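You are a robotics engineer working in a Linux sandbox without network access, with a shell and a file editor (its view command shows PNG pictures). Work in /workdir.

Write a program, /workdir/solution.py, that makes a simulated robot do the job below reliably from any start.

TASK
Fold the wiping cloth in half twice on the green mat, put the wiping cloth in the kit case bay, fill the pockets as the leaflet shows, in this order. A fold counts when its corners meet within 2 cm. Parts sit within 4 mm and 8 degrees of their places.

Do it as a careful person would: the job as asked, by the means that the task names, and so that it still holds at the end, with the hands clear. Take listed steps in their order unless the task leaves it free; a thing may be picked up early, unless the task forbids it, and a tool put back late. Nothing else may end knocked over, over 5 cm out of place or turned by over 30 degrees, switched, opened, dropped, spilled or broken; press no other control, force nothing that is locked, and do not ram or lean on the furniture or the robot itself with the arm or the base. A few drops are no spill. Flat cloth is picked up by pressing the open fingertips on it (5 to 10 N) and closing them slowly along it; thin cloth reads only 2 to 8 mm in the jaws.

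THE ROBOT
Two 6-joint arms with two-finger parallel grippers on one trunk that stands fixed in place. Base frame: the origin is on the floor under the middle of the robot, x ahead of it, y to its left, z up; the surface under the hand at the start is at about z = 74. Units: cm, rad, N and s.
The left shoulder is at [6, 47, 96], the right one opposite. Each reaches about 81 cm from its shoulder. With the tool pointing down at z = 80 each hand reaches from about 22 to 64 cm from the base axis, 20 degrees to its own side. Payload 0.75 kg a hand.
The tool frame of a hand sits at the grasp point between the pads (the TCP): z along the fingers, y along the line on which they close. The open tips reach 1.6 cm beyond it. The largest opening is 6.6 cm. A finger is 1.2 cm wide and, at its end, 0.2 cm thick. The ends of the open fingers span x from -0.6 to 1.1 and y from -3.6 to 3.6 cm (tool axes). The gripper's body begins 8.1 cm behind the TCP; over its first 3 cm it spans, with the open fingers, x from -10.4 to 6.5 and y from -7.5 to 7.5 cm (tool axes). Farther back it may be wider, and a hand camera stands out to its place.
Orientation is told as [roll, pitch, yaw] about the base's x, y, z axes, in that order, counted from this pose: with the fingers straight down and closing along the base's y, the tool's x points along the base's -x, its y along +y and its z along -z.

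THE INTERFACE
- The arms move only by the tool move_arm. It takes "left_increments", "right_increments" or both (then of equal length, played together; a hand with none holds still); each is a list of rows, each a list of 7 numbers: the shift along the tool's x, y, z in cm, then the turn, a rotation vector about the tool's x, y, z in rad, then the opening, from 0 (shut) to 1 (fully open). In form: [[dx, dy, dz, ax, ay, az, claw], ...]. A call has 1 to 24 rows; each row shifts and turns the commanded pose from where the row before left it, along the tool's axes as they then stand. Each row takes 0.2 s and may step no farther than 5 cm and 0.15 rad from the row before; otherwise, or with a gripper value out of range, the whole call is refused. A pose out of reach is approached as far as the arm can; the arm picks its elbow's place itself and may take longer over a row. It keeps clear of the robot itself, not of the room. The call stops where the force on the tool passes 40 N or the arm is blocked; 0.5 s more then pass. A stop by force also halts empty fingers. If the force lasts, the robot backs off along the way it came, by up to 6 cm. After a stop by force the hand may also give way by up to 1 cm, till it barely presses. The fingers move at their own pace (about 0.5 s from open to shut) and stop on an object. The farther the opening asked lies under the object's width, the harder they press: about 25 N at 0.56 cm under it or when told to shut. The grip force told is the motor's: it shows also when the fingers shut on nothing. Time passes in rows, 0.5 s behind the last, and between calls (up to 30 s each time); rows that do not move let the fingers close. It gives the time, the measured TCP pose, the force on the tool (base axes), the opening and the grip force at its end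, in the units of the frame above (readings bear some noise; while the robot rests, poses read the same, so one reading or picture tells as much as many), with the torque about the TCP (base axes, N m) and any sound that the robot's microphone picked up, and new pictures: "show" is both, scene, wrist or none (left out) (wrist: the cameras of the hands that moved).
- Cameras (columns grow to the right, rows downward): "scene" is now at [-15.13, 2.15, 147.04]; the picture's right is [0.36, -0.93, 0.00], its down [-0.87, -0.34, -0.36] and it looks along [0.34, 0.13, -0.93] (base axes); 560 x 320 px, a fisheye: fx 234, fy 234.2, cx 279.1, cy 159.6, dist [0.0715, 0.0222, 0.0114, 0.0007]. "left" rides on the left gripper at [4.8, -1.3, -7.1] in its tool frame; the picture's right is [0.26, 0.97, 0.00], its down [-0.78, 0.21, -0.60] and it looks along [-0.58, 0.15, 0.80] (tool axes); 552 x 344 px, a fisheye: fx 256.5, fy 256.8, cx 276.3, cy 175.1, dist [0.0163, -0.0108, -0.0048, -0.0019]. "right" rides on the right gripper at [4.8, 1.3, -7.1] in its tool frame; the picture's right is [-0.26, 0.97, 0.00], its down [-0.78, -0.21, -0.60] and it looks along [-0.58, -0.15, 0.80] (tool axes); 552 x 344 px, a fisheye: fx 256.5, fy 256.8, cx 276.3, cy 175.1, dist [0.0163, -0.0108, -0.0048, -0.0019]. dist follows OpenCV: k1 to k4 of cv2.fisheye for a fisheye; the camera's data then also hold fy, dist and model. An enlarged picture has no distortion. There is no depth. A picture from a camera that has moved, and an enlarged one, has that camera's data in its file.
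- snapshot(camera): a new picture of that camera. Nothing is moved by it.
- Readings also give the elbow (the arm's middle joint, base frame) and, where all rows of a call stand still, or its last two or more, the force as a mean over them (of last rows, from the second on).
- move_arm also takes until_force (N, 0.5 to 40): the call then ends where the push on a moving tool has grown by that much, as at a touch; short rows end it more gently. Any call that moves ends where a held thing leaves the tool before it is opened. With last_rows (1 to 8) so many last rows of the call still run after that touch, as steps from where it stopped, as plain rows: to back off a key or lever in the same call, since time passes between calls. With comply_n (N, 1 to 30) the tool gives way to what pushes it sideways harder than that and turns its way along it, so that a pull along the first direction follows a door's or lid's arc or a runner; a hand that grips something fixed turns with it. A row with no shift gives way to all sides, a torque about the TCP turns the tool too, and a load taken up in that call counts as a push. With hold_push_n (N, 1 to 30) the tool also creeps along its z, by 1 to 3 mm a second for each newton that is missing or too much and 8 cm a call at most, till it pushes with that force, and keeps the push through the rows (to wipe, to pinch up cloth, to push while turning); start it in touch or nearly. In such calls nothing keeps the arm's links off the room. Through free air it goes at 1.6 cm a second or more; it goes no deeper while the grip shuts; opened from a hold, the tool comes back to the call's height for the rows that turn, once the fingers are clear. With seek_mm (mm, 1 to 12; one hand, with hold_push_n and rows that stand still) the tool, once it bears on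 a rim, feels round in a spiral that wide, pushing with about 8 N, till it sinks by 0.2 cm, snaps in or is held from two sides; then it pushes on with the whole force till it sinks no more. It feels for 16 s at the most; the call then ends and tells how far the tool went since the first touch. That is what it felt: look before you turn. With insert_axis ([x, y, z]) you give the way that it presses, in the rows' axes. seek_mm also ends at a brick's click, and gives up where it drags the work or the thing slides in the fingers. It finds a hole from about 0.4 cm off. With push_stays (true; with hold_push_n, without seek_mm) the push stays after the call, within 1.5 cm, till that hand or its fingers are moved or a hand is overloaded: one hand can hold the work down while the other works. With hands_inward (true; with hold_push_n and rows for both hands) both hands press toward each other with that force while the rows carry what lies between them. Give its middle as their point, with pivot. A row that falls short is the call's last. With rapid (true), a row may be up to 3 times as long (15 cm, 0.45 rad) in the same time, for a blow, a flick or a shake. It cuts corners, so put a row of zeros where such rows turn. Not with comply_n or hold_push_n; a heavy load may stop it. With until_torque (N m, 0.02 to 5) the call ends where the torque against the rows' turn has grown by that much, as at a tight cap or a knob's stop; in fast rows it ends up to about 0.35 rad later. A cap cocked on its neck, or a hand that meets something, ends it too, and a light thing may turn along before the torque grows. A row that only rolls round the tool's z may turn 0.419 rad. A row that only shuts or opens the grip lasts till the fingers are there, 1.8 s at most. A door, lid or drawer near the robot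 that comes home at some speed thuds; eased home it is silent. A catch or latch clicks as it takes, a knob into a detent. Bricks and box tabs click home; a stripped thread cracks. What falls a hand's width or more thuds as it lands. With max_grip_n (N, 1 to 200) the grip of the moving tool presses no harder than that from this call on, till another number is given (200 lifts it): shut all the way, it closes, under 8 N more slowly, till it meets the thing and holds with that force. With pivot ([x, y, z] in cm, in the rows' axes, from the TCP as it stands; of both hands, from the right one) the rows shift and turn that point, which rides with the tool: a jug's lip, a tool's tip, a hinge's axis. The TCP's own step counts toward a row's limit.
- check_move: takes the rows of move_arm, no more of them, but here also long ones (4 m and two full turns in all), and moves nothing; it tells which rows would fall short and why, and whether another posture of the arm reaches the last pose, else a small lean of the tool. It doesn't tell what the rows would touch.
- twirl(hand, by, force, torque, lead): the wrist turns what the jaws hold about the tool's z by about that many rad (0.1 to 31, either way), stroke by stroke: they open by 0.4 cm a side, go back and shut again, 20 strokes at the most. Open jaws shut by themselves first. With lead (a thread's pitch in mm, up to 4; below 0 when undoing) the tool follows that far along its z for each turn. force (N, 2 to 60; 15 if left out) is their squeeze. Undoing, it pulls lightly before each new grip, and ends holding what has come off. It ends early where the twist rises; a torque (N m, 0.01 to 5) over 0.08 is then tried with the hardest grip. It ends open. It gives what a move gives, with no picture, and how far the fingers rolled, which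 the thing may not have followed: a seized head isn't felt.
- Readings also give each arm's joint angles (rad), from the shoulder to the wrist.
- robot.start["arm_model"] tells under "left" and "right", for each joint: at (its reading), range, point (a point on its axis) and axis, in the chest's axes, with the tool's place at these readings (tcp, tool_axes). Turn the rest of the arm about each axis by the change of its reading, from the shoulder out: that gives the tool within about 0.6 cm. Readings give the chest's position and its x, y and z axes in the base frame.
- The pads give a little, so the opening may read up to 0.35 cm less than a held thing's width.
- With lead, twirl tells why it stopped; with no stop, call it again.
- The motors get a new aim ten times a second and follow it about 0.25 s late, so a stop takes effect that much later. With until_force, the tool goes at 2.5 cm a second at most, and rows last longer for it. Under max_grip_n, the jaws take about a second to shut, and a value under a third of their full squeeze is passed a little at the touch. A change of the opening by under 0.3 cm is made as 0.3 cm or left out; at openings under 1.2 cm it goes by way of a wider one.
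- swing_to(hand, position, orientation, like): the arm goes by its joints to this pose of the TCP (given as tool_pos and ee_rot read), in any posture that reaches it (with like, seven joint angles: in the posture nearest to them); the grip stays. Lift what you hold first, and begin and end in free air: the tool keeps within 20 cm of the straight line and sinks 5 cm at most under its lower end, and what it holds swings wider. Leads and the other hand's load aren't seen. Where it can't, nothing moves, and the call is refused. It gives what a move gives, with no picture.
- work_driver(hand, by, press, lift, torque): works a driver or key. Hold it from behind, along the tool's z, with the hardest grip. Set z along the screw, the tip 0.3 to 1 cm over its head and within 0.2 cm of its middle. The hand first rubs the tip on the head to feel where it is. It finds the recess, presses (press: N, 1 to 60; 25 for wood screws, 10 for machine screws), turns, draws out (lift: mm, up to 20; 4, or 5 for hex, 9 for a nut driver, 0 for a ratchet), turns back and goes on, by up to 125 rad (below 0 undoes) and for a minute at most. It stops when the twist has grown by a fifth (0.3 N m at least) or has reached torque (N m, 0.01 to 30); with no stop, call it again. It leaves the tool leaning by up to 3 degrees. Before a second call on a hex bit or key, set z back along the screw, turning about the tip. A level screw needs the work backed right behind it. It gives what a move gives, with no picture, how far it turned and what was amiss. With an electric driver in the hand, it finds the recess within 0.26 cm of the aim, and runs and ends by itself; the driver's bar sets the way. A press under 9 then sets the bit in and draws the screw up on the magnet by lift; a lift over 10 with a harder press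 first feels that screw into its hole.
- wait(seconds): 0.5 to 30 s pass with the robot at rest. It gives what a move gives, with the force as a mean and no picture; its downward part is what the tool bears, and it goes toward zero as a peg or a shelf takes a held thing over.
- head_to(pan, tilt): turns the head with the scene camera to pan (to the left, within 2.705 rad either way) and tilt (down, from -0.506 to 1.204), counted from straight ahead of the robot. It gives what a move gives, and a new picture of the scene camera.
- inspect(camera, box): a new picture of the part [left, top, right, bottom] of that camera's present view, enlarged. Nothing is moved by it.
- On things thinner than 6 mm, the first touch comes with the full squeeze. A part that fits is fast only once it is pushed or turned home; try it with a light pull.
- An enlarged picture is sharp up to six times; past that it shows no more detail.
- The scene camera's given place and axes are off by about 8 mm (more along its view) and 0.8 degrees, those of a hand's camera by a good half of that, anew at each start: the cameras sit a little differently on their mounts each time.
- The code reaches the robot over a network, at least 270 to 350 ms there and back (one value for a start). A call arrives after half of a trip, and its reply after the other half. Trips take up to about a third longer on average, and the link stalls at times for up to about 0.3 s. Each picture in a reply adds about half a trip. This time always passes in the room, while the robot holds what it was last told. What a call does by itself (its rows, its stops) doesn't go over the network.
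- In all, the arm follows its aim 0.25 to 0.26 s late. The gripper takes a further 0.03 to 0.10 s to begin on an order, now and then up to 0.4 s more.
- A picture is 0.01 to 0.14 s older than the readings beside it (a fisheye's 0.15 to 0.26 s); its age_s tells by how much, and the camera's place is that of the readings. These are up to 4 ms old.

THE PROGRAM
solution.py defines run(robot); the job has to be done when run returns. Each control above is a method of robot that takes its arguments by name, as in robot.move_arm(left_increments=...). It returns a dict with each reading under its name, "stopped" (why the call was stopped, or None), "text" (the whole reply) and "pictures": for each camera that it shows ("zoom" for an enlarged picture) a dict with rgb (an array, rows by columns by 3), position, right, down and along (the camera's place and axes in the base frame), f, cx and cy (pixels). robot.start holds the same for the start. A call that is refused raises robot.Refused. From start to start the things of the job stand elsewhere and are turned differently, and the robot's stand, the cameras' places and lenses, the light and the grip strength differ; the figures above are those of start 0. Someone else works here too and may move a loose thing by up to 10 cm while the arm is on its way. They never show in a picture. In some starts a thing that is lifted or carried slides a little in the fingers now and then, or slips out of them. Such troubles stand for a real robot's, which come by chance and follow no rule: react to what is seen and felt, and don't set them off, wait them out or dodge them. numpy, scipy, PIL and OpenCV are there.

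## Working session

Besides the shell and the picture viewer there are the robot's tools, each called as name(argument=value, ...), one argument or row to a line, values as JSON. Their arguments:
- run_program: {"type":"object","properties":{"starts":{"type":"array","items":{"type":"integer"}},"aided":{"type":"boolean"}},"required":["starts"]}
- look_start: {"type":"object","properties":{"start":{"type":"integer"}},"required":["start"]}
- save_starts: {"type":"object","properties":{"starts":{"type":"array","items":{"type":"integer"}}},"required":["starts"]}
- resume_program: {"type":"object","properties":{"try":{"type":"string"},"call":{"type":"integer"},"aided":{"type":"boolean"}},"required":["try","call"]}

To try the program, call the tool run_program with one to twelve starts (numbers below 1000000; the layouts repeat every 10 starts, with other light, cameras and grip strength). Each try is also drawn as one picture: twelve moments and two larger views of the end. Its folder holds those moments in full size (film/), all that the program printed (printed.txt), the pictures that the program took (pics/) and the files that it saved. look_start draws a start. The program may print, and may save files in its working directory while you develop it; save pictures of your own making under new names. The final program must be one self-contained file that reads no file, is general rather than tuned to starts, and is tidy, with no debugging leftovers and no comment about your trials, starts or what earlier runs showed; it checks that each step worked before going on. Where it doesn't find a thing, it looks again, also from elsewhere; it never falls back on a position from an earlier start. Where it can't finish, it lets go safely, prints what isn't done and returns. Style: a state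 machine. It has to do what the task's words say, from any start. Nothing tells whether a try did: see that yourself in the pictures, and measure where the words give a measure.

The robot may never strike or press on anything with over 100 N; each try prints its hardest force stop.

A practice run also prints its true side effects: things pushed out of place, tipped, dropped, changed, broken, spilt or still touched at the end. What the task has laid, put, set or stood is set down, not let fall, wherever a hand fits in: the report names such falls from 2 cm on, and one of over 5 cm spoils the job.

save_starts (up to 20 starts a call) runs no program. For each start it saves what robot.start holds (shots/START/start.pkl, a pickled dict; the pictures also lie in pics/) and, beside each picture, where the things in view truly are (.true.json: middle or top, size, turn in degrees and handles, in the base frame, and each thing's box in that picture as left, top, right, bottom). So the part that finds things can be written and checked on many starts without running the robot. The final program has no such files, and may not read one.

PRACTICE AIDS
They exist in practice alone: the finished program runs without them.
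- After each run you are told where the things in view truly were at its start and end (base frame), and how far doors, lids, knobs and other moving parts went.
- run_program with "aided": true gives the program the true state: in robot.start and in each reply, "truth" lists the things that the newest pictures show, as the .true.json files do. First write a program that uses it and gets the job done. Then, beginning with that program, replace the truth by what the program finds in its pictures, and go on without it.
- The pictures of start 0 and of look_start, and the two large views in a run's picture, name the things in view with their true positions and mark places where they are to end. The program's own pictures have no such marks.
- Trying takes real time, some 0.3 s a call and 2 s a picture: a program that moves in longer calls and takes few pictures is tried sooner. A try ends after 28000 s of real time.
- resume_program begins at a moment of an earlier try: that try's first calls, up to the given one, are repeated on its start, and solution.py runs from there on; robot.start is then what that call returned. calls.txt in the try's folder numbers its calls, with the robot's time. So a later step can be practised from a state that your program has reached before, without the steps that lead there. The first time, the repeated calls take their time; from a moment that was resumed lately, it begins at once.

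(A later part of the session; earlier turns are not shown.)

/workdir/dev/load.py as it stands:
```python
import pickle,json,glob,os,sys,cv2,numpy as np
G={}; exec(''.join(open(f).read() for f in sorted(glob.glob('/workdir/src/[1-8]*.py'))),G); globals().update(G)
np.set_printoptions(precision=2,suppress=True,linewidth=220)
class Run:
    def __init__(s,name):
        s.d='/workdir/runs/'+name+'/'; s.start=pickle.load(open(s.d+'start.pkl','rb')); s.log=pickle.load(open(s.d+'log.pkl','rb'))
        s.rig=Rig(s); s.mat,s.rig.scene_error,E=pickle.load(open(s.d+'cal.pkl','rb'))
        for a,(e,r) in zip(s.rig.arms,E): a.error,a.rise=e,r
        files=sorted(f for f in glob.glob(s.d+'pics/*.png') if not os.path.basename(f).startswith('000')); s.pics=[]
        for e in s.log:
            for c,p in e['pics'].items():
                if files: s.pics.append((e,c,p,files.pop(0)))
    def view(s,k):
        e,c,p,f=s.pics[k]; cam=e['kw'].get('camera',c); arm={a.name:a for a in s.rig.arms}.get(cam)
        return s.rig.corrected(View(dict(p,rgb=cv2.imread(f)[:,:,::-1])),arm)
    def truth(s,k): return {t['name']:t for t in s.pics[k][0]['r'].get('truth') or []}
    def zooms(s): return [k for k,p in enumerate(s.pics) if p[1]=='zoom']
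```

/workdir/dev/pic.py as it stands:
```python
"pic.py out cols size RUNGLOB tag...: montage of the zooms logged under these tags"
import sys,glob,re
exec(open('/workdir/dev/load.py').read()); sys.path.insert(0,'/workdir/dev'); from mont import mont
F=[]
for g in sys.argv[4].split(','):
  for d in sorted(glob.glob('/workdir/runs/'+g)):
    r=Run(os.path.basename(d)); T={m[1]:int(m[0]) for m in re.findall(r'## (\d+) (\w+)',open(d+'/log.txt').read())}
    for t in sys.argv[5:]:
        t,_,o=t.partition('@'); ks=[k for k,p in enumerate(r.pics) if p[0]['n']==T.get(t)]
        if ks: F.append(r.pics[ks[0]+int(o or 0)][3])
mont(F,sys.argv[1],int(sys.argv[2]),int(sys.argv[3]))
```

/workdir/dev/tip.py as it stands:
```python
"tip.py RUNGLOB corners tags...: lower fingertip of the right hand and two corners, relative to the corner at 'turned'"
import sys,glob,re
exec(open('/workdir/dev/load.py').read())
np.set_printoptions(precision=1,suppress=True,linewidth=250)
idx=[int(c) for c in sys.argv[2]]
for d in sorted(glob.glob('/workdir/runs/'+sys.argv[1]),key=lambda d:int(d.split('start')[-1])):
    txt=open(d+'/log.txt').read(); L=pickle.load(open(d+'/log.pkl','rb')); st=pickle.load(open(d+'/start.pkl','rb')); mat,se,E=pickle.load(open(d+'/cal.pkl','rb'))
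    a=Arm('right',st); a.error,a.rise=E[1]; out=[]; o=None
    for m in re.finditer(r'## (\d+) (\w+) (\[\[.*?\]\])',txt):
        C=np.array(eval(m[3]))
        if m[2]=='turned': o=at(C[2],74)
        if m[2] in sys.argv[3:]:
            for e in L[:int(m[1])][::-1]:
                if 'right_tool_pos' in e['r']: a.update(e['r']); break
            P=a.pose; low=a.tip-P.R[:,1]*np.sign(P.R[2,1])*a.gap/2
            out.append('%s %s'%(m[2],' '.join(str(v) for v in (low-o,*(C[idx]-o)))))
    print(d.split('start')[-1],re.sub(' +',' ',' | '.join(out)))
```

run_program(
  starts=[1,12,23,30,45,56,67,78,89,92,104,113],
  aided=true,
)

```text
start 1: the program ran to its end; ended at 219 s after 117 calls; force stops 0; side effects: none; picture: runs/042_start1/film.png
truly, at the start (base frame, cm): wiping cloth middle [48.6, -0.1, 74.1], its own corners [[30.6, 15.3, 74.1], [33.2, -16.9, 74.1], [65.5, -14.9, 74.1], [62.9, 17.3, 74.1]], 100% lying open; green mat top [48.5, 0.0, 74.0], turned -90.0 degrees; kit case bay top [41.4, -34.6, 74.4], turned -110.0 degrees; kit case middle [46.9, -36.6, 76.0], turned -110.0 degrees; air duster can middle [58.2, 45.7, 78.8], turned 67.0 degrees; swab tube middle [27.6, 26.1, 78.2], turned 11.0 degrees; solvent bottle middle [38.5, 38.1, 78.2], turned -166.0 degrees; grease stick middle [49.1, 36.4, 77.7], turned -159.0 degrees; wipes box middle [48.0, 29.0, 76.9], turned 17.0 degrees; ferrule cleaner middle [68.4, 27.1, 78.0], turned -70.0 degrees; eye loupe middle [55.3, 38.1, 76.5], turned -148.0 degrees; dust cap pot middle [63.0, 27.1, 76.5], turned -57.0 degrees
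truly, at the end (base frame, cm): wiping cloth middle [50.6, 1.6, 74.6], its own corners [[56.5, -8.0, 74.1], [54.4, -7.8, 74.6], [55.5, -8.0, 74.6], [55.6, -7.8, 74.3]], 27% lying open; green mat top [48.5, 0.0, 74.0], turned -90.0 degrees; kit case bay top [41.4, -34.6, 74.4], turned -110.0 degrees; kit case middle [46.9, -36.6, 76.0], turned -110.0 degrees; air duster can middle [58.2, 45.7, 78.8], turned 67.0 degrees; swab tube middle [27.6, 26.1, 78.2], turned 11.0 degrees; solvent bottle middle [38.5, 38.1, 78.2], turned -166.0 degrees; grease stick middle [49.1, 36.4, 77.7], turned -159.0 degrees; wipes box middle [48.0, 29.0, 76.9], turned 17.0 degrees; ferrule cleaner middle [68.4, 27.1, 78.0], turned -70.0 degrees; eye loupe middle [55.3, 38.1, 76.5], turned -148.0 degrees; dust cap pot middle [63.0, 27.1, 76.5], turned -57.0 degrees; black coax plug middle [42.7, -56.6, 74.7], turned 86.0 degrees; black coax jumper middle [34.1, -59.0, 74.3]; yellow coax plug middle [50.3, -56.6, 74.7], turned -93.0 degrees; black coax plug middle [42.7, -61.4, 74.7], turned 85.0 degrees

start 12: the program ran to its end; ended at 222 s after 117 calls; force stops 0; side effects: none; picture: runs/042_start12/film.png
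truly, at the start (base frame, cm): wiping cloth middle [46.5, 2.5, 74.1], its own corners [[28.0, 17.2, 74.1], [31.8, -14.9, 74.1], [63.9, -11.6, 74.1], [60.1, 20.4, 74.1]], 100% lying open; green mat top [48.5, 0.0, 74.0], turned -90.0 degrees; kit case bay top [45.9, -32.7, 74.4], turned -87.0 degrees; kit case middle [51.8, -32.4, 76.0], turned -87.0 degrees; air duster can middle [33.8, 42.9, 78.8], turned 108.0 degrees; swab tube middle [44.9, 26.8, 78.2], turned 20.0 degrees; solvent bottle middle [50.8, 31.5, 78.2], turned 27.0 degrees; grease stick middle [67.6, 42.3, 77.7], turned 81.0 degrees; wipes box middle [47.7, 41.4, 76.9], turned -134.0 degrees; ferrule cleaner middle [68.7, 27.5, 78.0], turned 110.0 degrees; eye loupe middle [54.2, 44.1, 76.5], turned -32.0 degrees; dust cap pot middle [31.1, 31.9, 76.5], turned -146.0 degrees
truly, at the end (base frame, cm): wiping cloth middle [49.2, 3.2, 74.6], its own corners [[54.8, -6.7, 74.1], [52.2, -4.9, 76.4], [52.7, -7.0, 74.5], [53.9, -6.5, 74.3]], 27% lying open; green mat top [48.5, 0.0, 74.0], turned -90.0 degrees; kit case bay top [45.9, -32.7, 74.4], turned -87.0 degrees; kit case middle [51.8, -32.4, 76.0], turned -87.0 degrees; air duster can middle [33.8, 42.9, 78.8], turned 108.0 degrees; swab tube middle [44.9, 26.8, 78.2], turned 20.0 degrees; solvent bottle middle [50.8, 31.5, 78.2], turned 27.0 degrees; grease stick middle [67.6, 42.3, 77.7], turned 81.0 degrees; wipes box middle [47.7, 41.4, 76.9], turned -134.0 degrees; ferrule cleaner middle [68.7, 27.5, 78.0], turned 110.0 degrees; eye loupe middle [54.2, 44.1, 76.5], turned -32.0 degrees; dust cap pot middle [31.1, 31.9, 76.5], turned -146.0 degrees; black coax plug middle [42.7, -56.6, 74.7], turned 86.0 degrees; black coax jumper middle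 [34.1, -59.0, 74.3]; yellow coax plug middle [50.3, -56.6, 74.7], turned -93.0 degrees; black coax plug middle [42.7, -61.4, 74.7], turned 85.0 degrees

start 23: the program ran to its end; ended at 200 s after 109 calls; force stops 0; side effects: none; picture: runs/042_start23/film.png
truly, at the start (base frame, cm): wiping cloth middle [39.8, 6.1, 74.1], its own corners [[24.3, 23.9, 74.1], [22.4, -8.4, 74.1], [54.5, -10.9, 74.1], [56.5, 21.3, 74.1]], 100% lying open; green mat top [43.5, 5.0, 74.0], turned -90.0 degrees; kit case bay top [40.2, -36.2, 74.4], turned -89.0 degrees; kit case middle [46.1, -36.2, 76.0], turned -89.0 degrees; air duster can middle [51.9, 37.9, 78.8], turned -20.0 degrees; swab tube middle [30.0, 34.2, 78.2], turned 108.0 degrees; solvent bottle middle [65.4, 30.3, 78.2], turned 106.0 degrees; grease stick middle [59.5, 32.1, 77.7], turned -95.0 degrees; wipes box middle [35.9, 50.6, 76.9], turned -119.0 degrees; ferrule cleaner middle [23.8, 36.1, 78.0], turned 35.0 degrees; eye loupe middle [42.4, 40.3, 76.5], turned 45.0 degrees; dust cap pot middle [68.0, 43.3, 76.5], turned 7.0 degrees
truly, at the end (base frame, cm): wiping cloth middle [48.7, 4.4, 74.7], its own corners [[55.6, -6.1, 74.1], [42.2, 13.4, 74.4], [53.2, -6.6, 74.4], [55.8, -6.2, 74.3]], 30% lying open; green mat top [43.5, 5.0, 74.0], turned -90.0 degrees; kit case bay top [40.2, -36.2, 74.4], turned -89.0 degrees; kit case middle [46.1, -36.2, 76.0], turned -89.0 degrees; air duster can middle [51.9, 37.9, 78.8], turned -20.0 degrees; swab tube middle [30.0, 34.2, 78.2], turned 108.0 degrees; solvent bottle middle [65.4, 30.3, 78.2], turned 106.0 degrees; grease stick middle [59.5, 32.1, 77.7], turned -95.0 degrees; wipes box middle [35.9, 50.6, 76.9], turned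 -119.0 degrees; ferrule cleaner middle [23.8, 36.1, 78.0], turned 35.0 degrees; eye loupe middle [42.4, 40.3, 76.5], turned 45.0 degrees; dust cap pot middle [68.0, 43.3, 76.5], turned 7.0 degrees; black coax plug middle [37.7, -51.6, 74.7], turned 86.0 degrees; yellow coax plug middle [45.3, -51.6, 74.7], turned -93.0 degrees; black coax jumper middle [29.1, -54.0, 74.3]; black coax plug middle [37.7, -56.4, 74.7], turned 85.0 degrees

start 30: the program ran to its end; ended at 216 s after 117 calls; force stops 0; side effects: none; picture: runs/042_start30/film.png
truly, at the start (base frame, cm): wiping cloth middle [48.6, 9.9, 74.1], its own corners [[30.6, 25.3, 74.1], [33.3, -6.9, 74.1], [65.5, -4.9, 74.1], [62.9, 27.3, 74.1]], 100% lying open; green mat top [48.5, 10.0, 74.0], turned -90.0 degrees; kit case bay top [52.5, -25.8, 74.4], turned 86.0 degrees; kit case middle [46.6, -25.3, 76.0], turned 86.0 degrees; air duster can middle [72.6, 31.2, 78.8], turned -16.0 degrees; swab tube middle [32.3, 37.9, 78.2], turned -21.0 degrees; solvent bottle middle [58.7, 54.7, 78.2], turned -72.0 degrees; grease stick middle [49.1, 57.6, 77.7], turned 135.0 degrees; wipes box middle [37.7, 56.0, 76.9], turned -66.0 degrees; ferrule cleaner middle [59.5, 42.1, 78.0], turned 2.0 degrees; eye loupe middle [31.7, 58.3, 76.5], turned 137.0 degrees; dust cap pot middle [51.2, 33.6, 76.5], turned 147.0 degrees
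truly, at the end (base frame, cm): wiping cloth middle [46.6, 9.9, 74.7], its own corners [[51.7, 0.0, 74.1], [49.3, 1.0, 74.7], [49.9, -0.3, 74.5], [50.5, -0.3, 74.2]], 27% lying open; green mat top [48.5, 10.0, 74.0], turned -90.0 degrees; kit case bay top [52.5, -25.8, 74.4], turned 86.0 degrees; kit case middle [46.6, -25.3, 76.0], turned 86.0 degrees; air duster can middle [72.6, 31.2, 78.8], turned -16.0 degrees; swab tube middle [32.3, 37.9, 78.2], turned -21.0 degrees; solvent bottle middle [58.7, 54.7, 78.2], turned -72.0 degrees; grease stick middle [49.1, 57.6, 77.7], turned 135.0 degrees; wipes box middle [37.7, 56.0, 76.9], turned -66.0 degrees; ferrule cleaner middle [59.5, 42.1, 78.0], turned 2.0 degrees; eye loupe middle [31.7, 58.3, 76.5], turned 137.0 degrees; dust cap pot middle [51.2, 33.6, 76.5], turned 147.0 degrees; black coax plug middle [42.7, -46.6, 74.7], turned 86.0 degrees; black coax jumper middle [34.1, -49.0, 74.3]; black coax plug middle [42.7, -51.4, 74.7], turned 85.0 degrees; yellow coax plug middle [50.3, -46.6, 74.7], turned -93.0 degrees

start 45: the program ran to its end; ended at 226 s after 117 calls; force stops 0; side effects: none; picture: runs/042_start45/film.png
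truly, at the start (base frame, cm): wiping cloth middle [51.0, 3.8, 74.1], its own corners [[34.1, 20.3, 74.1], [34.7, -12.0, 74.1], [67.0, -12.1, 74.1], [66.5, 20.2, 74.1]], 100% lying open; green mat top [48.5, 0.0, 74.0], turned -90.0 degrees; kit case bay top [45.5, -30.7, 74.4], turned -175.0 degrees; kit case middle [46.0, -36.6, 76.0], turned -175.0 degrees; air duster can middle [63.5, 35.5, 78.8], turned 47.0 degrees; swab tube middle [46.2, 27.2, 78.2], turned -122.0 degrees; solvent bottle middle [68.9, 28.1, 78.2], turned 156.0 degrees; grease stick middle [70.5, 36.6, 77.7], turned -84.0 degrees; wipes box middle [50.7, 36.4, 76.9], turned 174.0 degrees; ferrule cleaner middle [32.8, 40.3, 78.0], turned -67.0 degrees; eye loupe middle [73.7, 21.3, 76.5], turned -116.0 degrees; dust cap pot middle [35.2, 29.7, 76.5], turned 148.0 degrees
truly, at the end (base frame, cm): wiping cloth middle [49.4, 2.3, 74.6], its own corners [[54.4, -7.8, 74.1], [52.6, -7.0, 74.7], [53.4, -7.6, 74.6], [53.5, -8.2, 74.1]], 27% lying open; green mat top [48.5, 0.0, 74.0], turned -90.0 degrees; kit case bay top [45.5, -30.7, 74.4], turned -175.0 degrees; kit case middle [46.0, -36.6, 76.0], turned -175.0 degrees; air duster can middle [63.5, 35.5, 78.8], turned 47.0 degrees; swab tube middle [46.2, 27.2, 78.2], turned -122.0 degrees; solvent bottle middle [68.9, 28.1, 78.2], turned 156.0 degrees; grease stick middle [70.5, 36.6, 77.7], turned -84.0 degrees; wipes box middle [50.7, 36.4, 76.9], turned 174.0 degrees; ferrule cleaner middle [32.8, 40.3, 78.0], turned -67.0 degrees; eye loupe middle [73.7, 21.3, 76.5], turned -116.0 degrees; dust cap pot middle [35.2, 29.7, 76.5], turned 148.0 degrees; black coax plug middle [42.7, -56.6, 74.7], turned 86.0 degrees; black coax jumper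 middle [34.1, -59.0, 74.3]; yellow coax plug middle [50.3, -56.6, 74.7], turned -93.0 degrees; black coax plug middle [42.7, -61.4, 74.7], turned 85.0 degrees

start 56: the program ran to its end; ended at 196 s after 109 calls; force stops 0; side effects: none; picture: runs/042_start56/film.png
truly, at the start (base frame, cm): wiping cloth middle [43.2, 8.7, 74.1], its own corners [[24.7, 23.4, 74.1], [28.5, -8.7, 74.1], [60.6, -5.4, 74.1], [56.8, 26.6, 74.1]], 100% lying open; green mat top [43.5, 5.0, 74.0], turned -90.0 degrees; kit case bay top [38.0, -32.7, 74.4], turned -91.0 degrees; kit case middle [43.9, -32.8, 76.0], turned -91.0 degrees; air duster can middle [29.5, 54.3, 78.8], turned -9.0 degrees; swab tube middle [46.1, 38.1, 78.2], turned -157.0 degrees; solvent bottle middle [63.3, 42.7, 78.2], turned -18.0 degrees; grease stick middle [50.5, 29.3, 77.7], turned -138.0 degrees; wipes box middle [54.1, 36.0, 76.9], turned -44.0 degrees; ferrule cleaner middle [27.6, 43.0, 78.0], turned -79.0 degrees; eye loupe middle [36.3, 33.0, 76.5], turned 168.0 degrees; dust cap pot middle [27.9, 32.9, 76.5], turned 120.0 degrees; leaflet middle [72.6, -17.7, 87.3], turned -90.0 degrees
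truly, at the end (base frame, cm): wiping cloth middle [49.9, 2.1, 74.6], its own corners [[55.5, -7.6, 74.1], [54.5, -6.4, 74.7], [54.8, -7.4, 74.6], [54.7, -7.6, 74.3]], 27% lying open; green mat top [43.5, 5.0, 74.0], turned -90.0 degrees; kit case bay top [38.0, -32.7, 74.4], turned -91.0 degrees; kit case middle [43.9, -32.8, 76.0], turned -91.0 degrees; air duster can middle [29.5, 54.3, 78.8], turned -9.0 degrees; swab tube middle [46.1, 38.1, 78.2], turned -157.0 degrees; solvent bottle middle [63.3, 42.7, 78.2], turned -18.0 degrees; grease stick middle [50.5, 29.3, 77.7], turned -138.0 degrees; wipes box middle [54.1, 36.0, 76.9], turned -44.0 degrees; ferrule cleaner middle [27.6, 43.0, 78.0], turned -79.0 degrees; eye loupe middle [36.3, 33.0, 76.5], turned 168.0 degrees; dust cap pot middle [27.9, 32.9, 76.5], turned 120.0 degrees; black coax plug middle [37.7, -51.6, 74.7], turned 86.0 degrees; yellow coax plug middle [45.3, -51.6, 74.7], turned -93.0 degrees; black coax jumper middle [29.1, -54.0, 74.3]; black coax plug middle [37.7, -56.4, 74.7], turned 85.0 degrees

start 67: the program ran to its end; ended at 217 s after 117 calls; force stops 0; side effects: none; picture: runs/042_start67/film.png
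truly, at the start (base frame, cm): wiping cloth middle [43.6, 4.9, 74.1], its own corners [[25.6, 20.3, 74.1], [28.3, -11.9, 74.1], [60.5, -9.9, 74.1], [57.9, 22.3, 74.1]], 100% lying open; green mat top [43.5, 5.0, 74.0], turned -90.0 degrees; kit case bay top [32.6, -28.9, 74.4], turned -83.0 degrees; kit case middle [38.4, -28.1, 76.0], turned -83.0 degrees; air duster can middle [67.7, 31.7, 78.8], turned 178.0 degrees; swab tube middle [55.0, 39.2, 78.2], turned 94.0 degrees; solvent bottle middle [62.0, 41.6, 78.2], turned -97.0 degrees; grease stick middle [45.6, 43.5, 77.7], turned -135.0 degrees; wipes box middle [23.9, 32.2, 76.9], turned 119.0 degrees; ferrule cleaner middle [22.7, 38.9, 78.0], turned 66.0 degrees; eye loupe middle [36.2, 40.8, 76.5], turned 111.0 degrees; dust cap pot middle [40.4, 29.4, 76.5], turned 153.0 degrees
truly, at the end (base frame, cm): wiping cloth middle [47.2, 9.7, 74.6], its own corners [[53.9, 0.6, 74.1], [50.5, 0.1, 74.8], [51.1, -0.3, 74.7], [52.9, 0.7, 74.2]], 27% lying open; green mat top [43.5, 5.0, 74.0], turned -90.0 degrees; kit case bay top [32.6, -28.9, 74.4], turned -83.0 degrees; kit case middle [38.4, -28.1, 76.0], turned -83.0 degrees; air duster can middle [67.7, 31.7, 78.8], turned 178.0 degrees; swab tube middle [55.0, 39.2, 78.2], turned 94.0 degrees; solvent bottle middle [62.0, 41.6, 78.2], turned -97.0 degrees; grease stick middle [45.6, 43.5, 77.7], turned -135.0 degrees; wipes box middle [23.9, 32.2, 76.9], turned 119.0 degrees; ferrule cleaner middle [22.7, 38.9, 78.0], turned 66.0 degrees; eye loupe middle [36.2, 40.8, 76.5], turned 111.0 degrees; dust cap pot middle [40.4, 29.4, 76.5], turned 153.0 degrees; black coax plug middle [37.7, -51.6, 74.7], turned 86.0 degrees; yellow coax plug middle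 [45.3, -51.6, 74.7], turned -93.0 degrees; black coax jumper middle [29.1, -54.0, 74.3]; black coax plug middle [37.7, -56.4, 74.7], turned 85.0 degrees

start 78: the program ran to its end; ended at 213 s after 117 calls; force stops 0; side effects: none; picture: runs/042_start78/film.png
truly, at the start (base frame, cm): wiping cloth middle [48.6, -0.1, 74.1], its own corners [[30.6, 15.3, 74.1], [33.2, -16.9, 74.1], [65.5, -14.9, 74.1], [62.9, 17.3, 74.1]], 100% lying open; green mat top [48.5, 0.0, 74.0], turned -90.0 degrees; kit case bay top [41.8, -32.9, 74.4], turned -96.0 degrees; kit case middle [47.6, -33.5, 76.0], turned -96.0 degrees; air duster can middle [44.8, 29.6, 78.8], turned 157.0 degrees; swab tube middle [57.2, 37.9, 78.2], turned 38.0 degrees; solvent bottle middle [71.9, 23.8, 78.2], turned -29.0 degrees; grease stick middle [65.0, 27.0, 77.7], turned -102.0 degrees; wipes box middle [45.1, 46.9, 76.9], turned 16.0 degrees; ferrule cleaner middle [29.2, 33.0, 78.0], turned -178.0 degrees; eye loupe middle [36.5, 38.9, 76.5], turned -155.0 degrees; dust cap pot middle [30.0, 27.2, 76.5], turned 41.0 degrees
truly, at the end (base frame, cm): wiping cloth middle [48.8, 3.7, 74.6], its own corners [[54.5, -7.3, 74.1], [43.9, 8.5, 75.8], [52.0, -6.9, 74.4], [53.5, -7.1, 74.2]], 27% lying open; green mat top [48.5, 0.0, 74.0], turned -90.0 degrees; kit case bay top [41.8, -32.9, 74.4], turned -96.0 degrees; kit case middle [47.6, -33.5, 76.0], turned -96.0 degrees; air duster can middle [44.8, 29.6, 78.8], turned 157.0 degrees; swab tube middle [57.2, 37.9, 78.2], turned 38.0 degrees; solvent bottle middle [71.9, 23.8, 78.2], turned -29.0 degrees; grease stick middle [65.0, 27.0, 77.7], turned -102.0 degrees; wipes box middle [45.1, 46.9, 76.9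], turned 16.0 degrees; ferrule cleaner middle [29.2, 33.0, 78.0], turned -178.0 degrees; eye loupe middle [36.5, 38.9, 76.5], turned -155.0 degrees; dust cap pot middle [30.0, 27.2, 76.5], turned 41.0 degrees; black coax plug middle [42.7, -56.6, 74.7], turned 86.0 degrees; black coax jumper middle [34.1, -59.0, 74.3]; yellow coax plug middle [50.3, -56.6, 74.7], turned -93.0 degrees; black coax plug middle [42.7, -61.4, 74.7], turned 85.0 degrees

start 89: the program ran to its end; ended at 195 s after 109 calls; force stops 0; side effects: none; picture: runs/042_start89/film.png
truly, at the start (base frame, cm): wiping cloth middle [44.6, -0.9, 74.1], its own corners [[30.2, 17.8, 74.1], [26.3, -14.3, 74.1], [58.3, -18.8, 74.1], [62.2, 13.3, 74.1]], 100% lying open; green mat top [48.5, 0.0, 74.0], turned -90.0 degrees; kit case bay top [42.6, -38.0, 74.4], turned -76.0 degrees; kit case middle [48.4, -36.5, 76.0], turned -76.0 degrees; air duster can middle [40.0, 27.9, 78.8], turned 179.0 degrees; swab tube middle [34.0, 39.7, 78.2], turned -139.0 degrees; solvent bottle middle [31.2, 33.3, 78.2], turned 16.0 degrees; grease stick middle [50.8, 37.9, 77.7], turned -91.0 degrees; wipes box middle [58.6, 46.1, 76.9], turned -178.0 degrees; ferrule cleaner middle [54.2, 30.2, 78.0], turned -49.0 degrees; eye loupe middle [75.5, 21.2, 76.5], turned -29.0 degrees; dust cap pot middle [40.5, 35.8, 76.5], turned -48.0 degrees
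truly, at the end (base frame, cm): wiping cloth middle [49.3, 2.8, 74.8], its own corners [[55.4, -7.3, 74.1], [46.5, 10.4, 78.0], [56.0, -7.5, 74.2], [54.5, -7.2, 74.3]], 27% lying open; green mat top [48.5, 0.0, 74.0], turned -90.0 degrees; kit case bay top [42.6, -38.0, 74.4], turned -76.0 degrees; kit case middle [48.4, -36.5, 76.0], turned -76.0 degrees; air duster can middle [40.0, 27.9, 78.8], turned 179.0 degrees; swab tube middle [34.0, 39.7, 78.2], turned -139.0 degrees; solvent bottle middle [31.2, 33.3, 78.2], turned 16.0 degrees; grease stick middle [50.8, 37.9, 77.7], turned -91.0 degrees; wipes box middle [58.6, 46.1, 76.9], turned -178.0 degrees; ferrule cleaner middle [54.2, 30.2, 78.0], turned -49.0 degrees; eye loupe middle [75.5, 21.2, 76.5], turned -29.0 degrees; dust cap pot middle [40.5, 35.8, 76.5], turned -48.0 degrees; black coax plug middle [42.7, -56.6, 74.7], turned 86.0 degrees; black coax jumper middle [34.1, -59.0, 74.3]; yellow coax plug middle [50.3, -56.6, 74.7], turned -93.0 degrees; black coax plug middle [42.7, -61.4, 74.7], turned 85.0 degrees

start 92: the program ran to its end; ended at 220 s after 117 calls; force stops 0; side effects: none; picture: runs/042_start92/film.png
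truly, at the start (base frame, cm): wiping cloth middle [46.5, 2.5, 74.1], its own corners [[28.0, 17.2, 74.1], [31.8, -14.9, 74.1], [63.9, -11.7, 74.1], [60.1, 20.4, 74.1]], 100% lying open; green mat top [48.5, 0.0, 74.0], turned -90.0 degrees; kit case bay top [45.9, -32.8, 74.4], turned -87.0 degrees; kit case middle [51.8, -32.4, 76.0], turned -87.0 degrees; air duster can middle [33.8, 42.9, 78.8], turned 108.0 degrees; swab tube middle [44.9, 26.8, 78.2], turned 20.0 degrees; solvent bottle middle [50.8, 31.5, 78.2], turned 27.0 degrees; grease stick middle [67.7, 42.3, 77.7], turned 81.0 degrees; wipes box middle [47.7, 41.3, 76.9], turned -134.0 degrees; ferrule cleaner middle [68.7, 27.5, 78.0], turned 110.0 degrees; eye loupe middle [54.2, 44.1, 76.5], turned -32.0 degrees; dust cap pot middle [31.2, 31.9, 76.5], turned -146.0 degrees
truly, at the end (base frame, cm): wiping cloth middle [49.8, 1.1, 74.6], its own corners [[55.9, -8.9, 74.1], [53.0, -7.5, 76.0], [55.0, -7.3, 74.8], [53.8, -8.5, 74.2]], 27% lying open; green mat top [48.5, 0.0, 74.0], turned -90.0 degrees; kit case bay top [45.9, -32.8, 74.4], turned -87.0 degrees; kit case middle [51.8, -32.5, 76.0], turned -87.0 degrees; air duster can middle [33.8, 42.9, 78.8], turned 108.0 degrees; swab tube middle [44.9, 26.8, 78.2], turned 20.0 degrees; solvent bottle middle [50.8, 31.5, 78.2], turned 27.0 degrees; grease stick middle [67.7, 42.3, 77.7], turned 81.0 degrees; wipes box middle [47.7, 41.3, 76.9], turned -134.0 degrees; ferrule cleaner middle [68.7, 27.5, 78.0], turned 110.0 degrees; eye loupe middle [54.2, 44.1, 76.5], turned -32.0 degrees; dust cap pot middle [31.2, 31.9, 76.5], turned -146.0 degrees; black coax plug middle [42.7, -56.6, 74.7], turned 86.0 degrees; black coax jumper middle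 [34.1, -59.0, 74.3]; yellow coax plug middle [50.3, -56.6, 74.7], turned -93.0 degrees; black coax plug middle [42.7, -61.4, 74.7], turned 85.0 degrees

start 104: the program ran to its end; ended at 214 s after 117 calls; force stops 0; side effects: none; picture: runs/042_start104/film.png
truly, at the start (base frame, cm): wiping cloth middle [47.5, 5.6, 74.1], its own corners [[28.6, 19.7, 74.1], [33.4, -12.2, 74.1], [65.4, -8.0, 74.4], [60.6, 23.9, 74.1]], 100% lying open; green mat top [43.5, 5.0, 74.0], turned -90.0 degrees; kit case bay top [45.4, -33.8, 74.4], turned 98.0 degrees; kit case middle [39.5, -34.6, 76.0], turned 98.0 degrees; air duster can middle [30.9, 41.7, 78.8], turned 116.0 degrees; swab tube middle [68.8, 23.4, 78.2], turned -51.0 degrees; solvent bottle middle [59.4, 37.6, 78.2], turned 132.0 degrees; grease stick middle [23.5, 36.2, 77.7], turned 58.0 degrees; wipes box middle [29.0, 33.7, 76.9], turned -107.0 degrees; ferrule cleaner middle [35.6, 28.7, 78.0], turned -95.0 degrees; eye loupe middle [44.8, 30.7, 76.5], turned 34.0 degrees; dust cap pot middle [52.9, 41.4, 76.5], turned 78.0 degrees
truly, at the end (base frame, cm): wiping cloth middle [47.0, 4.1, 74.6], its own corners [[52.8, -5.9, 74.1], [50.0, -4.7, 74.8], [51.4, -5.8, 74.5], [51.3, -5.9, 74.2]], 27% lying open; green mat top [43.5, 5.0, 74.0], turned -90.0 degrees; kit case bay top [45.4, -33.8, 74.4], turned 98.0 degrees; kit case middle [39.5, -34.6, 76.0], turned 98.0 degrees; air duster can middle [30.9, 41.7, 78.8], turned 116.0 degrees; swab tube middle [68.8, 23.4, 78.2], turned -51.0 degrees; solvent bottle middle [59.4, 37.6, 78.2], turned 132.0 degrees; grease stick middle [23.5, 36.2, 77.7], turned 58.0 degrees; wipes box middle [29.0, 33.7, 76.9], turned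 -107.0 degrees; ferrule cleaner middle [35.6, 28.7, 78.0], turned -95.0 degrees; eye loupe middle [44.8, 30.7, 76.5], turned 34.0 degrees; dust cap pot middle [52.9, 41.4, 76.5], turned 78.0 degrees; black coax plug middle [37.7, -51.6, 74.7], turned 86.0 degrees; yellow coax plug middle [45.3, -51.6, 74.7], turned -93.0 degrees; black coax jumper middle [29.1, -54.0, 74.3]; black coax plug middle [37.7, -56.4, 74.7], turned 85.0 degrees

start 113: the program ran to its end; ended at 201 s after 109 calls; force stops 0; side effects: none; picture: runs/042_start113/film.png
truly, at the start (base frame, cm): wiping cloth middle [39.8, 6.1, 74.1], its own corners [[24.3, 23.9, 74.1], [22.4, -8.4, 74.1], [54.5, -10.9, 74.1], [56.5, 21.3, 74.1]], 100% lying open; green mat top [43.5, 5.0, 74.0], turned -90.0 degrees; kit case bay top [40.2, -36.2, 74.4], turned -89.0 degrees; kit case middle [46.1, -36.2, 76.0], turned -89.0 degrees; air duster can middle [51.9, 37.9, 78.8], turned -20.0 degrees; swab tube middle [30.0, 34.2, 78.2], turned 108.0 degrees; solvent bottle middle [65.4, 30.3, 78.2], turned 106.0 degrees; grease stick middle [59.5, 32.1, 77.7], turned -95.0 degrees; wipes box middle [35.9, 50.6, 76.9], turned -119.0 degrees; ferrule cleaner middle [23.8, 36.1, 78.0], turned 35.0 degrees; eye loupe middle [42.4, 40.3, 76.5], turned 45.0 degrees; dust cap pot middle [68.0, 43.3, 76.5], turned 7.0 degrees
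truly, at the end (base frame, cm): wiping cloth middle [49.9, 3.8, 74.6], its own corners [[55.0, -6.1, 74.1], [54.8, -4.9, 74.7], [55.2, -5.6, 74.5], [54.3, -6.0, 74.3]], 27% lying open; green mat top [43.5, 5.0, 74.0], turned -90.0 degrees; kit case bay top [40.2, -36.2, 74.4], turned -89.0 degrees; kit case middle [46.1, -36.2, 76.0], turned -89.0 degrees; air duster can middle [51.9, 37.9, 78.8], turned -20.0 degrees; swab tube middle [30.0, 34.2, 78.2], turned 108.0 degrees; solvent bottle middle [65.4, 30.3, 78.2], turned 106.0 degrees; grease stick middle [59.5, 32.1, 77.7], turned -95.0 degrees; wipes box middle [35.9, 50.6, 76.9], turned -119.0 degrees; ferrule cleaner middle [23.8, 36.1, 78.0], turned 35.0 degrees; eye loupe middle [42.4, 40.3, 76.5], turned 45.0 degrees; dust cap pot middle [68.0, 43.3, 76.5], turned 7.0 degrees; black coax plug middle [37.7, -51.6, 74.7], turned 86.0 degrees; yellow coax plug middle [45.3, -51.6, 74.7], turned -93.0 degrees; black coax jumper middle [29.1, -54.0, 74.3]; black coax plug middle [37.7, -56.4, 74.7], turned 85.0 degrees
```

```bash
cd /workdir; for s in 1 12 23 30 45 56 67 78 89 92 104 113; do echo "== $s"; grep -E "VAR|FLAP|^target|^late|MISS2|!!" runs/042_start$s/log.txt | cut -c1-200; python3 dev/tip.py "042_start$s" 12 arch under flat run shut check; done
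```

```text
== 1
VAR {'pin2': 1, 'flap': 2.4, 'under': 3.4, 'hem': 3.2}
FLAP shut [ 0.48 -0.53 -2.89] [ 1.28 -0.39 -3.22] 0.22 reckoned [2.3  3.35]
FLAP check [ 0.47 -0.5  -2.9 ] [ 1.28 -0.23 -3.2 ] 0.22
FLAP lift [ 0.48 -0.51 -2.91] [ 1.28 -0.23 -3.22]
FLAP top [ 0.2  -0.23 -2.96] [ 0.65  0.21 -3.21]
target [ -0.69   0.28 -74.2 ] moved [2.95 0.23]
late [ -0.08   0.78 -74.2 ]
tip [-2.48  2.45 75.95] [2.5 2.4] FLAP [ 0.62  0.42 -2.91] [ 0.78  0.71 -3.22]
MISS2 [[1.0, -0.1, 0.1], [-1.1, 0.1, 0.6], [0.0, -0.1, 0.6], [0.1, 0.1, 0.3]] pairs [0.9 1.1 2.2 0.4] diag [1.1 1.2] xy 2.1 off [-1.1  0.   0.4]
1 arch [ 8.5 -1.5 0.6] [ 4.4 -0.2 0.1] [ 3.5 -0.3 0.3] | under [8.8 3.4 0.6] [ 4.8 -0.2 0.6] [ 3.5 -0.2 0.6] | flat [8.3 3.4 0.8] [3.7 0. 0.5] [ 2.6 -0.3 0.2] | run [2.3 3.7 1.3] [1.1 1.1 2.3] [0.3 0.8 2.4] | shut [2.2 3.6 1.8] [1.7 1. 3.1] [0.9 0.8 3.4] | check [2.8 4.1 5.5] [2.3 1.5 6.8] [1.5 1.4 7.2]
== 12
VAR {'pin2': 1, 'flap': 2.4, 'under': 3.4, 'hem': 2.4}
FLAP shut [ 0.11 -0.2   0.35] [ 0.8  -0.32 -3.06] 0.23 reckoned [2.24 3.48]
FLAP check [ 0.15 -0.12  0.43] [ 0.68 -0.25 -3.11] 0.23
FLAP lift [ 0.13 -0.23  0.41] [ 0.62 -0.26 -3.06]
FLAP top [ 0.23 -0.08  0.41] [ 0.04 -0.14 -2.91]
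target [ -0.52   0.11 -74.2 ] moved [1.9  0.84]
late [ -0.27   0.   -74.2 ]
tip [-2.34  2.54 75.9 ] [2.44 2.53] FLAP [0.34 0.14 0.21] [-0.17  0.27 -3.  ]
MISS2 [[1.4, -0.4, 0.1], [-1.2, 1.4, 2.4], [-0.7, -0.7, 0.5], [0.5, -0.2, 0.3]] pairs [0.9 2.9 3.9 1.3] diag [2.2 3.1] xy 3.2 off [-1.9  0.6  1.3]
12 arch [ 8.4 -1.7 0.3] [ 4.9 -0.2 0.1] [ 4.2 -0.6 0.1] | under [8.9 3. 0.4] [6.7 0.4 0.1] [ 4.7 -0.7 0.1] | flat [8.2 3.1 0.5] [5.6 0.7 0.1] [ 3. -0.4 0.1] | run [2.3 3.5 1.2] [1.4 3.9 0.9] [0.4 0.9 2.5] | shut [2. 3.6 2. ] [1.9 3.8 1.7] [1.2 0.9 3.5] | check [2.6 3.9 5.5] [2.4 4.3 5.3] [1.9 1.3 7.2]
== 23
VAR {'pin2': 0, 'flap': 2.4, 'under': 3.4, 'hem': 3.2}
FLAP shut [ 0.75 -0.47  2.64] [-0.29 -0.6  -3.8 ] 0.16 reckoned [2.12 3.49]
FLAP check [ 1.27 -3.5   4.23] [-0.47 -0.6  -3.75] 0.16
FLAP lift [ 1.25 -4.82  5.94] [-0.63 -0.56 -3.7 ]
FLAP top [-4.78 -6.68 14.93] [-1.09  0.24 -3.49]
target [ -1.53  -0.25 -74.2 ] moved [ 2.5  -0.05]
late [ -0.98   0.25 -74.2 ]
tip [-2.33  2.62 75.89] [2.32 2.54] FLAP [-12.32  -9.74  11.33] [-0.22  0.22 -3.27]
MISS2 [[3.9, -4.7, 0.1], [-9.5, 14.8, 0.4], [1.5, -5.2, 0.4], [4.1, -4.8, 0.3]] pairs [ 0.3 22.8 23.7  2.6] diag [ 2.5 23.9] xy 23.9 off [-8.   9.6  0.2]
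23 arch [ 7.4 -1.1 0.7] [1. 5.5 0.1] [ 3.5 -0.2 0.1] | under [8. 3.7 0.7] [1.1 5.5 0.1] [ 3.6 -0.1 1. ] | flat [7.3 3.8 0.7] [0.3 6. 0.1] [ 3.2 -0.4 0.7] | run [1.1 4.1 1.2] [0.1 6.2 0.1] [0.6 1.1 3.2] | shut [0.9 4.1 1.9] [0.1 6.1 0.1] [1.2 0.7 3.6] | check [1.5 4.6 5.3] [0.1 6.1 0.1] [2. 1.2 7. ]
== 30
VAR {'pin2': 1, 'flap': 3.0, 'under': 3.4, 'hem': 2.4}
FLAP shut [ 0.74 -0.4  -2.25] [ 1.79 -0.2  -3.2 ] 0.23 reckoned [2.76 3.56]
FLAP check [ 0.62 -0.32 -2.19] [ 1.68 -0.13 -3.14] 0.23
FLAP lift [ 0.62 -0.37 -2.2 ] [ 1.58 -0.1  -3.06]
FLAP top [ 0.41 -0.25 -2.21] [ 1.01 -0.05 -2.96]
target [ -0.42   0.26 -74.15] moved [2.69 0.34]
late [ -0.25   0.34 -74.15]
   !! 105 move_arm None ['right hand out of reach, approached as far as the arm can: row 3 (row 3: joint 6 at its end (1 is at the shoulder); short by 0.4 cm and 0.035 rad)']
tip [-2.97  2.73 76.  ] [2.96 2.61] FLAP [ 0.53  0.13 -2.02] [ 0.95  0.36 -2.74]
MISS2 [[1.4, -0.1, 0.1], [-1.1, 0.9, 0.7], [-0.5, -0.4, 0.5], [0.1, -0.4, 0.2]] pairs [1.2 1.4 2.7 0.7] diag [1.9 1.8] xy 2.6 off [-1.5  0.5  0.4]
30 arch [ 8.6 -2. 0.4] [4.8 0.1 0.1] [ 3.7 -0.4 0.7] | under [9.4 2.9 0.4] [6.5 0.5 1. ] [ 3.8 -0.3 1. ] | flat [8.8 2.8 0.5] [4.8 0.3 0.2] [ 2.8 -0.5 0.1] | run [3.1 3.6 1.3] [1.8 1.6 2.4] [0.7 1. 2.9] | shut [2.9 3.6 1.8] [2. 1.6 2.8] [0.9 1. 3.5] | check [3.8 4. 5.5] [3. 2.1 6.6] [1.9 1.5 7.3]
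== 45
VAR {'pin2': 1, 'flap': 3.0, 'under': 3.4, 'hem': 3.2}
FLAP shut [ 1.84 -0.58 -3.11] [ 2.31 -0.29 -3.94] 0.26 reckoned [2.88 3.55]
FLAP check [ 1.82 -0.58 -3.14] [ 2.19 -0.29 -3.97] 0.26
FLAP lift [ 1.72 -0.58 -3.07] [ 2.09 -0.28 -3.89]
FLAP top [ 1.11 -0.74 -3.15] [ 1.2  -0.26 -3.87]
target [  0.35   0.67 -74.15] moved [3.15 0.64]
late [  0.48   1.04 -74.15]
tip [-2.9   2.66 75.8 ] [3.08 2.6 ] FLAP [ 1.03  0.03 -2.92] [ 0.82  0.45 -3.61]
MISS2 [[0.9, -0.2, 0.1], [-0.9, 0.6, 0.7], [-0.1, 0.0, 0.6], [0.0, -0.5, 0.1]] pairs [1.  1.  2.1 0.8] diag [1.1 1.6] xy 2.0 off [-1.   0.7  0.6]
45 arch [ 9. -1.7 0.5] [ 4.3 -0.2 0.1] [ 3.7 -0.7 0.3] | under [9.8 3.2 0.5] [ 4.7 -0.1 0.7] [ 3.7 -0.5 1. ] | flat [9.1 3.1 0.7] [3.5 0. 0.5] [ 2.3 -0.6 0.6] | run [4. 3.7 1.3] [1.4 1. 2.3] [0.9 0.5 2.7] | shut [3.7 3.8 2. ] [1.7 1.1 3.3] [1.2 0.6 4. ] | check [4.5 4.3 5.5] [2.5 1.6 6.9] [2.1 1.1 7.6]
== 56
VAR {'pin2': 0, 'flap': 3.0, 'under': 3.4, 'hem': 2.4}
FLAP shut [ 1.92 -0.39 -1.85] [ 2.51 -0.28 -2.41] 0.26 reckoned [2.88 3.48]
FLAP check [ 1.9  -0.37 -1.81] [ 2.5  -0.11 -2.48] 0.26
FLAP lift [ 1.89 -0.31 -1.81] [ 2.48 -0.07 -2.34]
FLAP top [ 1.68 -0.21 -1.76] [ 2.16 -0.06 -2.34]
target [ -0.22  -0.23 -74.15] moved [ 3.08 -0.72]
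late [ -0.21  -0.19 -74.15]
tip [-2.92  2.7  75.86] [3.08 2.53] FLAP [ 1.96 -0.17 -1.52] [ 1.95 -0.01 -2.17]
MISS2 [[0.6, -0.3, 0.1], [-0.4, 0.8, 0.7], [-0.1, -0.2, 0.6], [-0.2, -0.3, 0.3]] pairs [0.8 1.  1.7 0.4] diag [0.9 1.3] xy 1.6 off [-0.5  0.7  0.5]
56 arch [ 8.7 -1.8 0.5] [4.8 0. 0.1] [ 4.2 -0.6 0.3] | under [9.3 3. 0.5] [5.1 0.1 0.7] [ 4.3 -0.4 1. ] | flat [8.7 3. 0.5] [3.7 0.3 0.1] [ 2.8 -0.3 0.3] | run [3. 3.5 1.2] [0.6 1.8 1.8] [-0.1 1.3 2.1] | shut [3. 3.4 1.9] [1. 1.8 2.7] [0.4 1.4 3.1] | check [3.6 3.9 5.5] [1.7 2.3 6.3] [1.1 1.9 6.9]
== 67
VAR {'pin2': 1, 'flap': 2.4, 'under': 3.0, 'hem': 3.2}
FLAP shut [-0.42 -0.28 -2.95] [ 0.08 -0.17 -3.5 ] 0.2 reckoned [2.16 3.  ]
FLAP check [-0.49 -0.27 -2.86] [ 0.01 -0.23 -3.5 ] 0.2
FLAP lift [-0.46 -0.22 -2.88] [ 0.04 -0.17 -3.51]
FLAP top [-1.09 -0.2  -2.84] [-0.71 -0.19 -3.46]
target [ -0.54   0.22 -74.2 ] moved [2.66 1.44]
late [ -0.14   0.26 -74.2 ]
   !! 105 move_arm None ['right hand out of reach, approached as far as the arm can: row 1 (row 1: joint 2, 6 at its end (1 is at the shoulder); short by 0.3 cm and 0.017 rad)']
tip [-2.71  1.96 76.59] [2.36 2.05] FLAP [-0.45  0.08 -2.91] [-0.78  0.25 -3.37]
MISS2 [[1.8, 0.3, 0.1], [-1.6, -0.2, 0.8], [-1.0, -0.6, 0.7], [0.8, 0.4, 0.2]] pairs [1.  0.7 3.5 2.1] diag [3.  2.5] xy 3.4 off [-2.6 -0.7  0.6]
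67 arch [ 8.5 -1.2 0.3] [ 4.6 -0.1 0.1] [ 3.7 -0.4 0.1] | under [8.9 3.4 0.4] [ 5.1 -0.1 0.5] [ 3.8 -0.4 0.1] | flat [8.3 3.2 0.5] [3.7 0. 0.4] [ 2.5 -0.4 0.1] | run [2.1 3.6 1.2] [1.6 1.1 2.7] [0.8 0.7 3. ] | shut [1.9 3.4 1.8] [2.3 0.9 3.3] [1.8 0.5 3.7] | check [2.7 4.1 5.4] [3.2 1.6 6.9] [2.7 1.1 7.3]
== 78
VAR {'pin2': 1, 'flap': 2.4, 'under': 3.0, 'hem': 2.4}
FLAP shut [-0.28 -0.33 -2.92] [ 0.42 -0.23 -3.48] 0.18 reckoned [2.2  3.19]
FLAP check [-0.49 -0.31 -2.92] [ 0.31 -0.27 -3.56] 0.18
FLAP lift [-0.55 -0.46 -2.91] [ 0.34 -0.27 -3.54]
FLAP top [-2.59 -5.89 10.87] [-1.09 -0.64 -3.23]
target [  0.24   0.96 -74.15] moved [2.82 1.27]
late [  0.04   1.01 -74.15]
tip [-2.48  2.32 75.84] [2.4  2.24] FLAP [-10.07  -7.8    6.98] [-1.32  0.45 -3.36]
MISS2 [[3.5, -4.1, 0.1], [-7.1, 11.7, 1.8], [1.0, -3.7, 0.4], [2.5, -3.9, 0.2]] pairs [ 1.  17.5 19.1  1.5] diag [ 2.5 18.4] xy 19.0 off [-6.   8.   0.9]
78 arch [ 9.2 -1.2 0.5] [ 4.6 -0.1 0.1] [ 3.5 -0.3 0.2] | under [9.4 3.4 0.5] [5. 0. 0.8] [ 3.7 -0.3 0.4] | flat [8.8 3.3 0.6] [ 3.8 -0.1 0.5] [ 2.3 -0.4 0.2] | run [2.7 3.7 1.4] [1.8 1.1 2.9] [1. 0.8 3.5] | shut [2.4 3.8 2.1] [2.7 1.2 3.5] [2. 0.8 3.9] | check [3.1 4.1 5.4] [3.6 1.6 6.9] [2.8 1.1 7.3]
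== 89
VAR {'pin2': 0, 'flap': 2.4, 'under': 3.0, 'hem': 3.2}
FLAP shut [ 3.76 -2.07  0.29] [ 4.35 -0.46 -0.55] 0.18 reckoned [2.26 2.98]
FLAP check [ 4.28 -5.52  1.93] [ 4.18 -0.73 -0.64] 0.18
FLAP lift [ 4.78 -4.91  6.35] [ 4.16  0.46 -0.53]
FLAP top [-2.14 -5.33 14.52] [ 2.84 -1.74 -1.38]
target [  0.18   0.44 -74.2 ] moved [ 2.8  -0.19]
late [  0.57   0.79 -74.2 ]
tip [-2.38  2.06 75.87] [2.46 2.03] FLAP [ -6.34 -11.95   8.19] [ 2.74  0.01 -0.63]
MISS2 [[2.3, -4.4, 0.1], [-6.6, 13.3, 4.0], [2.9, -4.6, 0.2], [1.4, -4.3, 0.3]] pairs [ 0.9 20.6 20.2  1.5] diag [ 0.6 19.7] xy 20.3 off [-3.7  8.7  1.9]
89 arch [ 9.9 -1.5 0.4] [ 4.7 -0.4 0.1] [ 4. -0.6 0.1] | under [10.4 2.9 0.4] [ 4.9 -0.4 0.1] [ 4.1 -0.6 0.2] | flat [9.7 2.9 0.4] [ 3.3 -0.2 0.1] [ 2.5 -0.4 0.2] | run [3.4 3.2 1.4] [-0.4 2.4 0.1] [-1.1 2.4 0.9] | shut [3.3 3.2 1.9] [-0.4 2.3 0.1] [-1. 2.5 1.9] | check [4. 3.7 5.7] [-0.3 2.2 0.1] [-0.2 2.8 5.5]
== 92
VAR {'pin2': 1, 'flap': 3.0, 'under': 3.0, 'hem': 2.4}
FLAP shut [-0.02 -0.27  0.04] [ 1.78 -0.2  -0.59] 0.24 reckoned [2.88 2.96]
FLAP check [-0.07 -0.2   0.1 ] [ 1.74 -0.21 -0.6 ] 0.24
FLAP lift [ 0.01 -0.19  0.1 ] [ 1.72 -0.17 -0.26]
FLAP top [-0.13 -0.07 -0.06] [ 1.13 -0.03 -0.51]
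target [  0.28   0.65 -74.15] moved [3.25 0.25]
late [  0.38   0.4  -74.15]
tip [-3.09  1.97 75.83] [3.08 2.01] FLAP [-0.02  0.17 -0.15] [ 0.99  0.2  -0.77]
MISS2 [[1.5, -0.8, 0.1], [-1.4, 0.6, 2.0], [0.6, 0.8, 0.8], [-0.6, -0.4, 0.2]] pairs [2.1 2.3 3.7 1.8] diag [2.  2.2] xy 3.2 off [-0.8  1.3  1.2]
92 arch [10.5 -3.9 0.4] [ 6. -3.1 0.1] [ 4.2 -1.1 0.5] | under [10.8 0.6 0.5] [ 7.6 -2.9 0.1] [ 4.2 -1.1 0.1] | flat [10.2 0.7 0.7] [ 5.9 -2.4 0.2] [ 2.9 -0.4 0.3] | run [4.7 0.8 1.3] [4.1 0.9 1.4] [2.3 0.4 1.9] | shut [4.6 0.7 1.9] [4.6 0.7 1.8] [2.8 0.2 2.2] | check [5.1 1.4 5.5] [5.2 1.4 5.4] [3.4 0.8 5.8]
== 104
VAR {'pin2': 1, 'flap': 3.0, 'under': 3.0, 'hem': 3.2}
FLAP shut [ 0.83 -0.41 -2.09] [ 2.59 -0.44 -2.84] 0.23 reckoned [3.02 3.01]
FLAP check [ 0.71 -0.41 -2.  ] [ 2.38 -0.42 -2.86] 0.23
FLAP lift [ 0.7  -0.48 -2.03] [ 2.35 -0.47 -2.9 ]
FLAP top [ 0.24 -0.44 -2.05] [ 1.59 -0.26 -2.93]
target [  0.16   0.61 -74.15] moved [1.07 0.93]
late [  0.56   0.63 -74.15]
tip [-3.14  2.31 75.85] [3.22 2.06] FLAP [ 0.36  0.14 -1.73] [ 1.29  0.38 -2.61]
MISS2 [[1.4, -0.3, 0.1], [-1.4, 0.9, 0.8], [0.0, -0.2, 0.5], [-0.1, -0.3, 0.2]] pairs [1.5 1.8 3.1 0.3] diag [1.5 1.9] xy 3.0 off [-1.3  0.7  0.5]
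104 arch [ 8.8 -1.7 0.4] [4.9 0.3 0.1] [ 3.3 -0.2 0.3] | under [9.5 2.9 0.4] [6.3 0.8 1. ] [ 3.4 -0.2 0.1] | flat [8.8 2.8 0.6] [5.2 0.7 0.5] [ 2.5 -0.1 0.1] | run [3.6 3.4 1.1] [2.3 1.5 2. ] [0.4 1. 2.1] | shut [3.5 3.4 1.9] [2.5 1.6 2.8] [0.7 1.1 3.2] | check [4. 3.9 5.4] [3.2 2.1 6.3] [1.5 1.5 6.8]
== 113
VAR {'pin2': 0, 'flap': 3.0, 'under': 3.0, 'hem': 2.4}
FLAP shut [ 1.23 -0.87 -1.91] [ 1.93 -0.62 -2.43] 0.25 reckoned [2.82 3.07]
FLAP check [ 1.21 -0.77 -1.9 ] [ 1.91 -0.61 -2.37] 0.25
FLAP lift [ 1.15 -0.81 -1.89] [ 1.86 -0.59 -2.27]
FLAP top [ 1.11  0.17 -1.83] [ 1.48  0.37 -2.36]
target [ -1.38  -0.   -74.2 ] moved [2.65 0.55]
late [ -0.48   0.8  -74.2 ]
tip [-2.93  2.23 75.89] [3.02 2.12] FLAP [ 2.24  0.29 -1.48] [ 2.32  0.47 -1.99]
MISS2 [[0.2, -0.4, 0.1], [-0.0, 0.8, 0.7], [0.4, 0.1, 0.5], [-0.5, -0.3, 0.3]] pairs [0.7 0.8 1.4 1. ] diag [0.7 1.3] xy 1.2 off [0.4 0.8 0.4]
113 arch [ 7.6 -1. 0.7] [4.2 0.1 0.1] [ 3.6 -0.3 0.1] | under [7.8 3.5 0.7] [5.6 0.4 0.1] [ 4.1 -0.3 0.4] | flat [7.6 3.4 0.7] [3.3 0.6 0.1] [2.1 0.1 0.1] | run [2. 3.6 1. ] [0.4 1.7 1.3] [-0.4 1.4 1.6] | shut [1.8 3.7 1.8] [0.6 1.7 2.2] [-0.1 1.4 2.7] | check [2.5 4.1 5.2] [1.3 2.2 5.8] [0.6 1.9 6.2]
```

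```bash
cd /workdir && python3 dev/pic.py view/a.png 4 480 '042_start*' arch@1; python3 dev/pic.py view/b.png 4 480 '042_start*' check@1;
```

```text
(no output)
```

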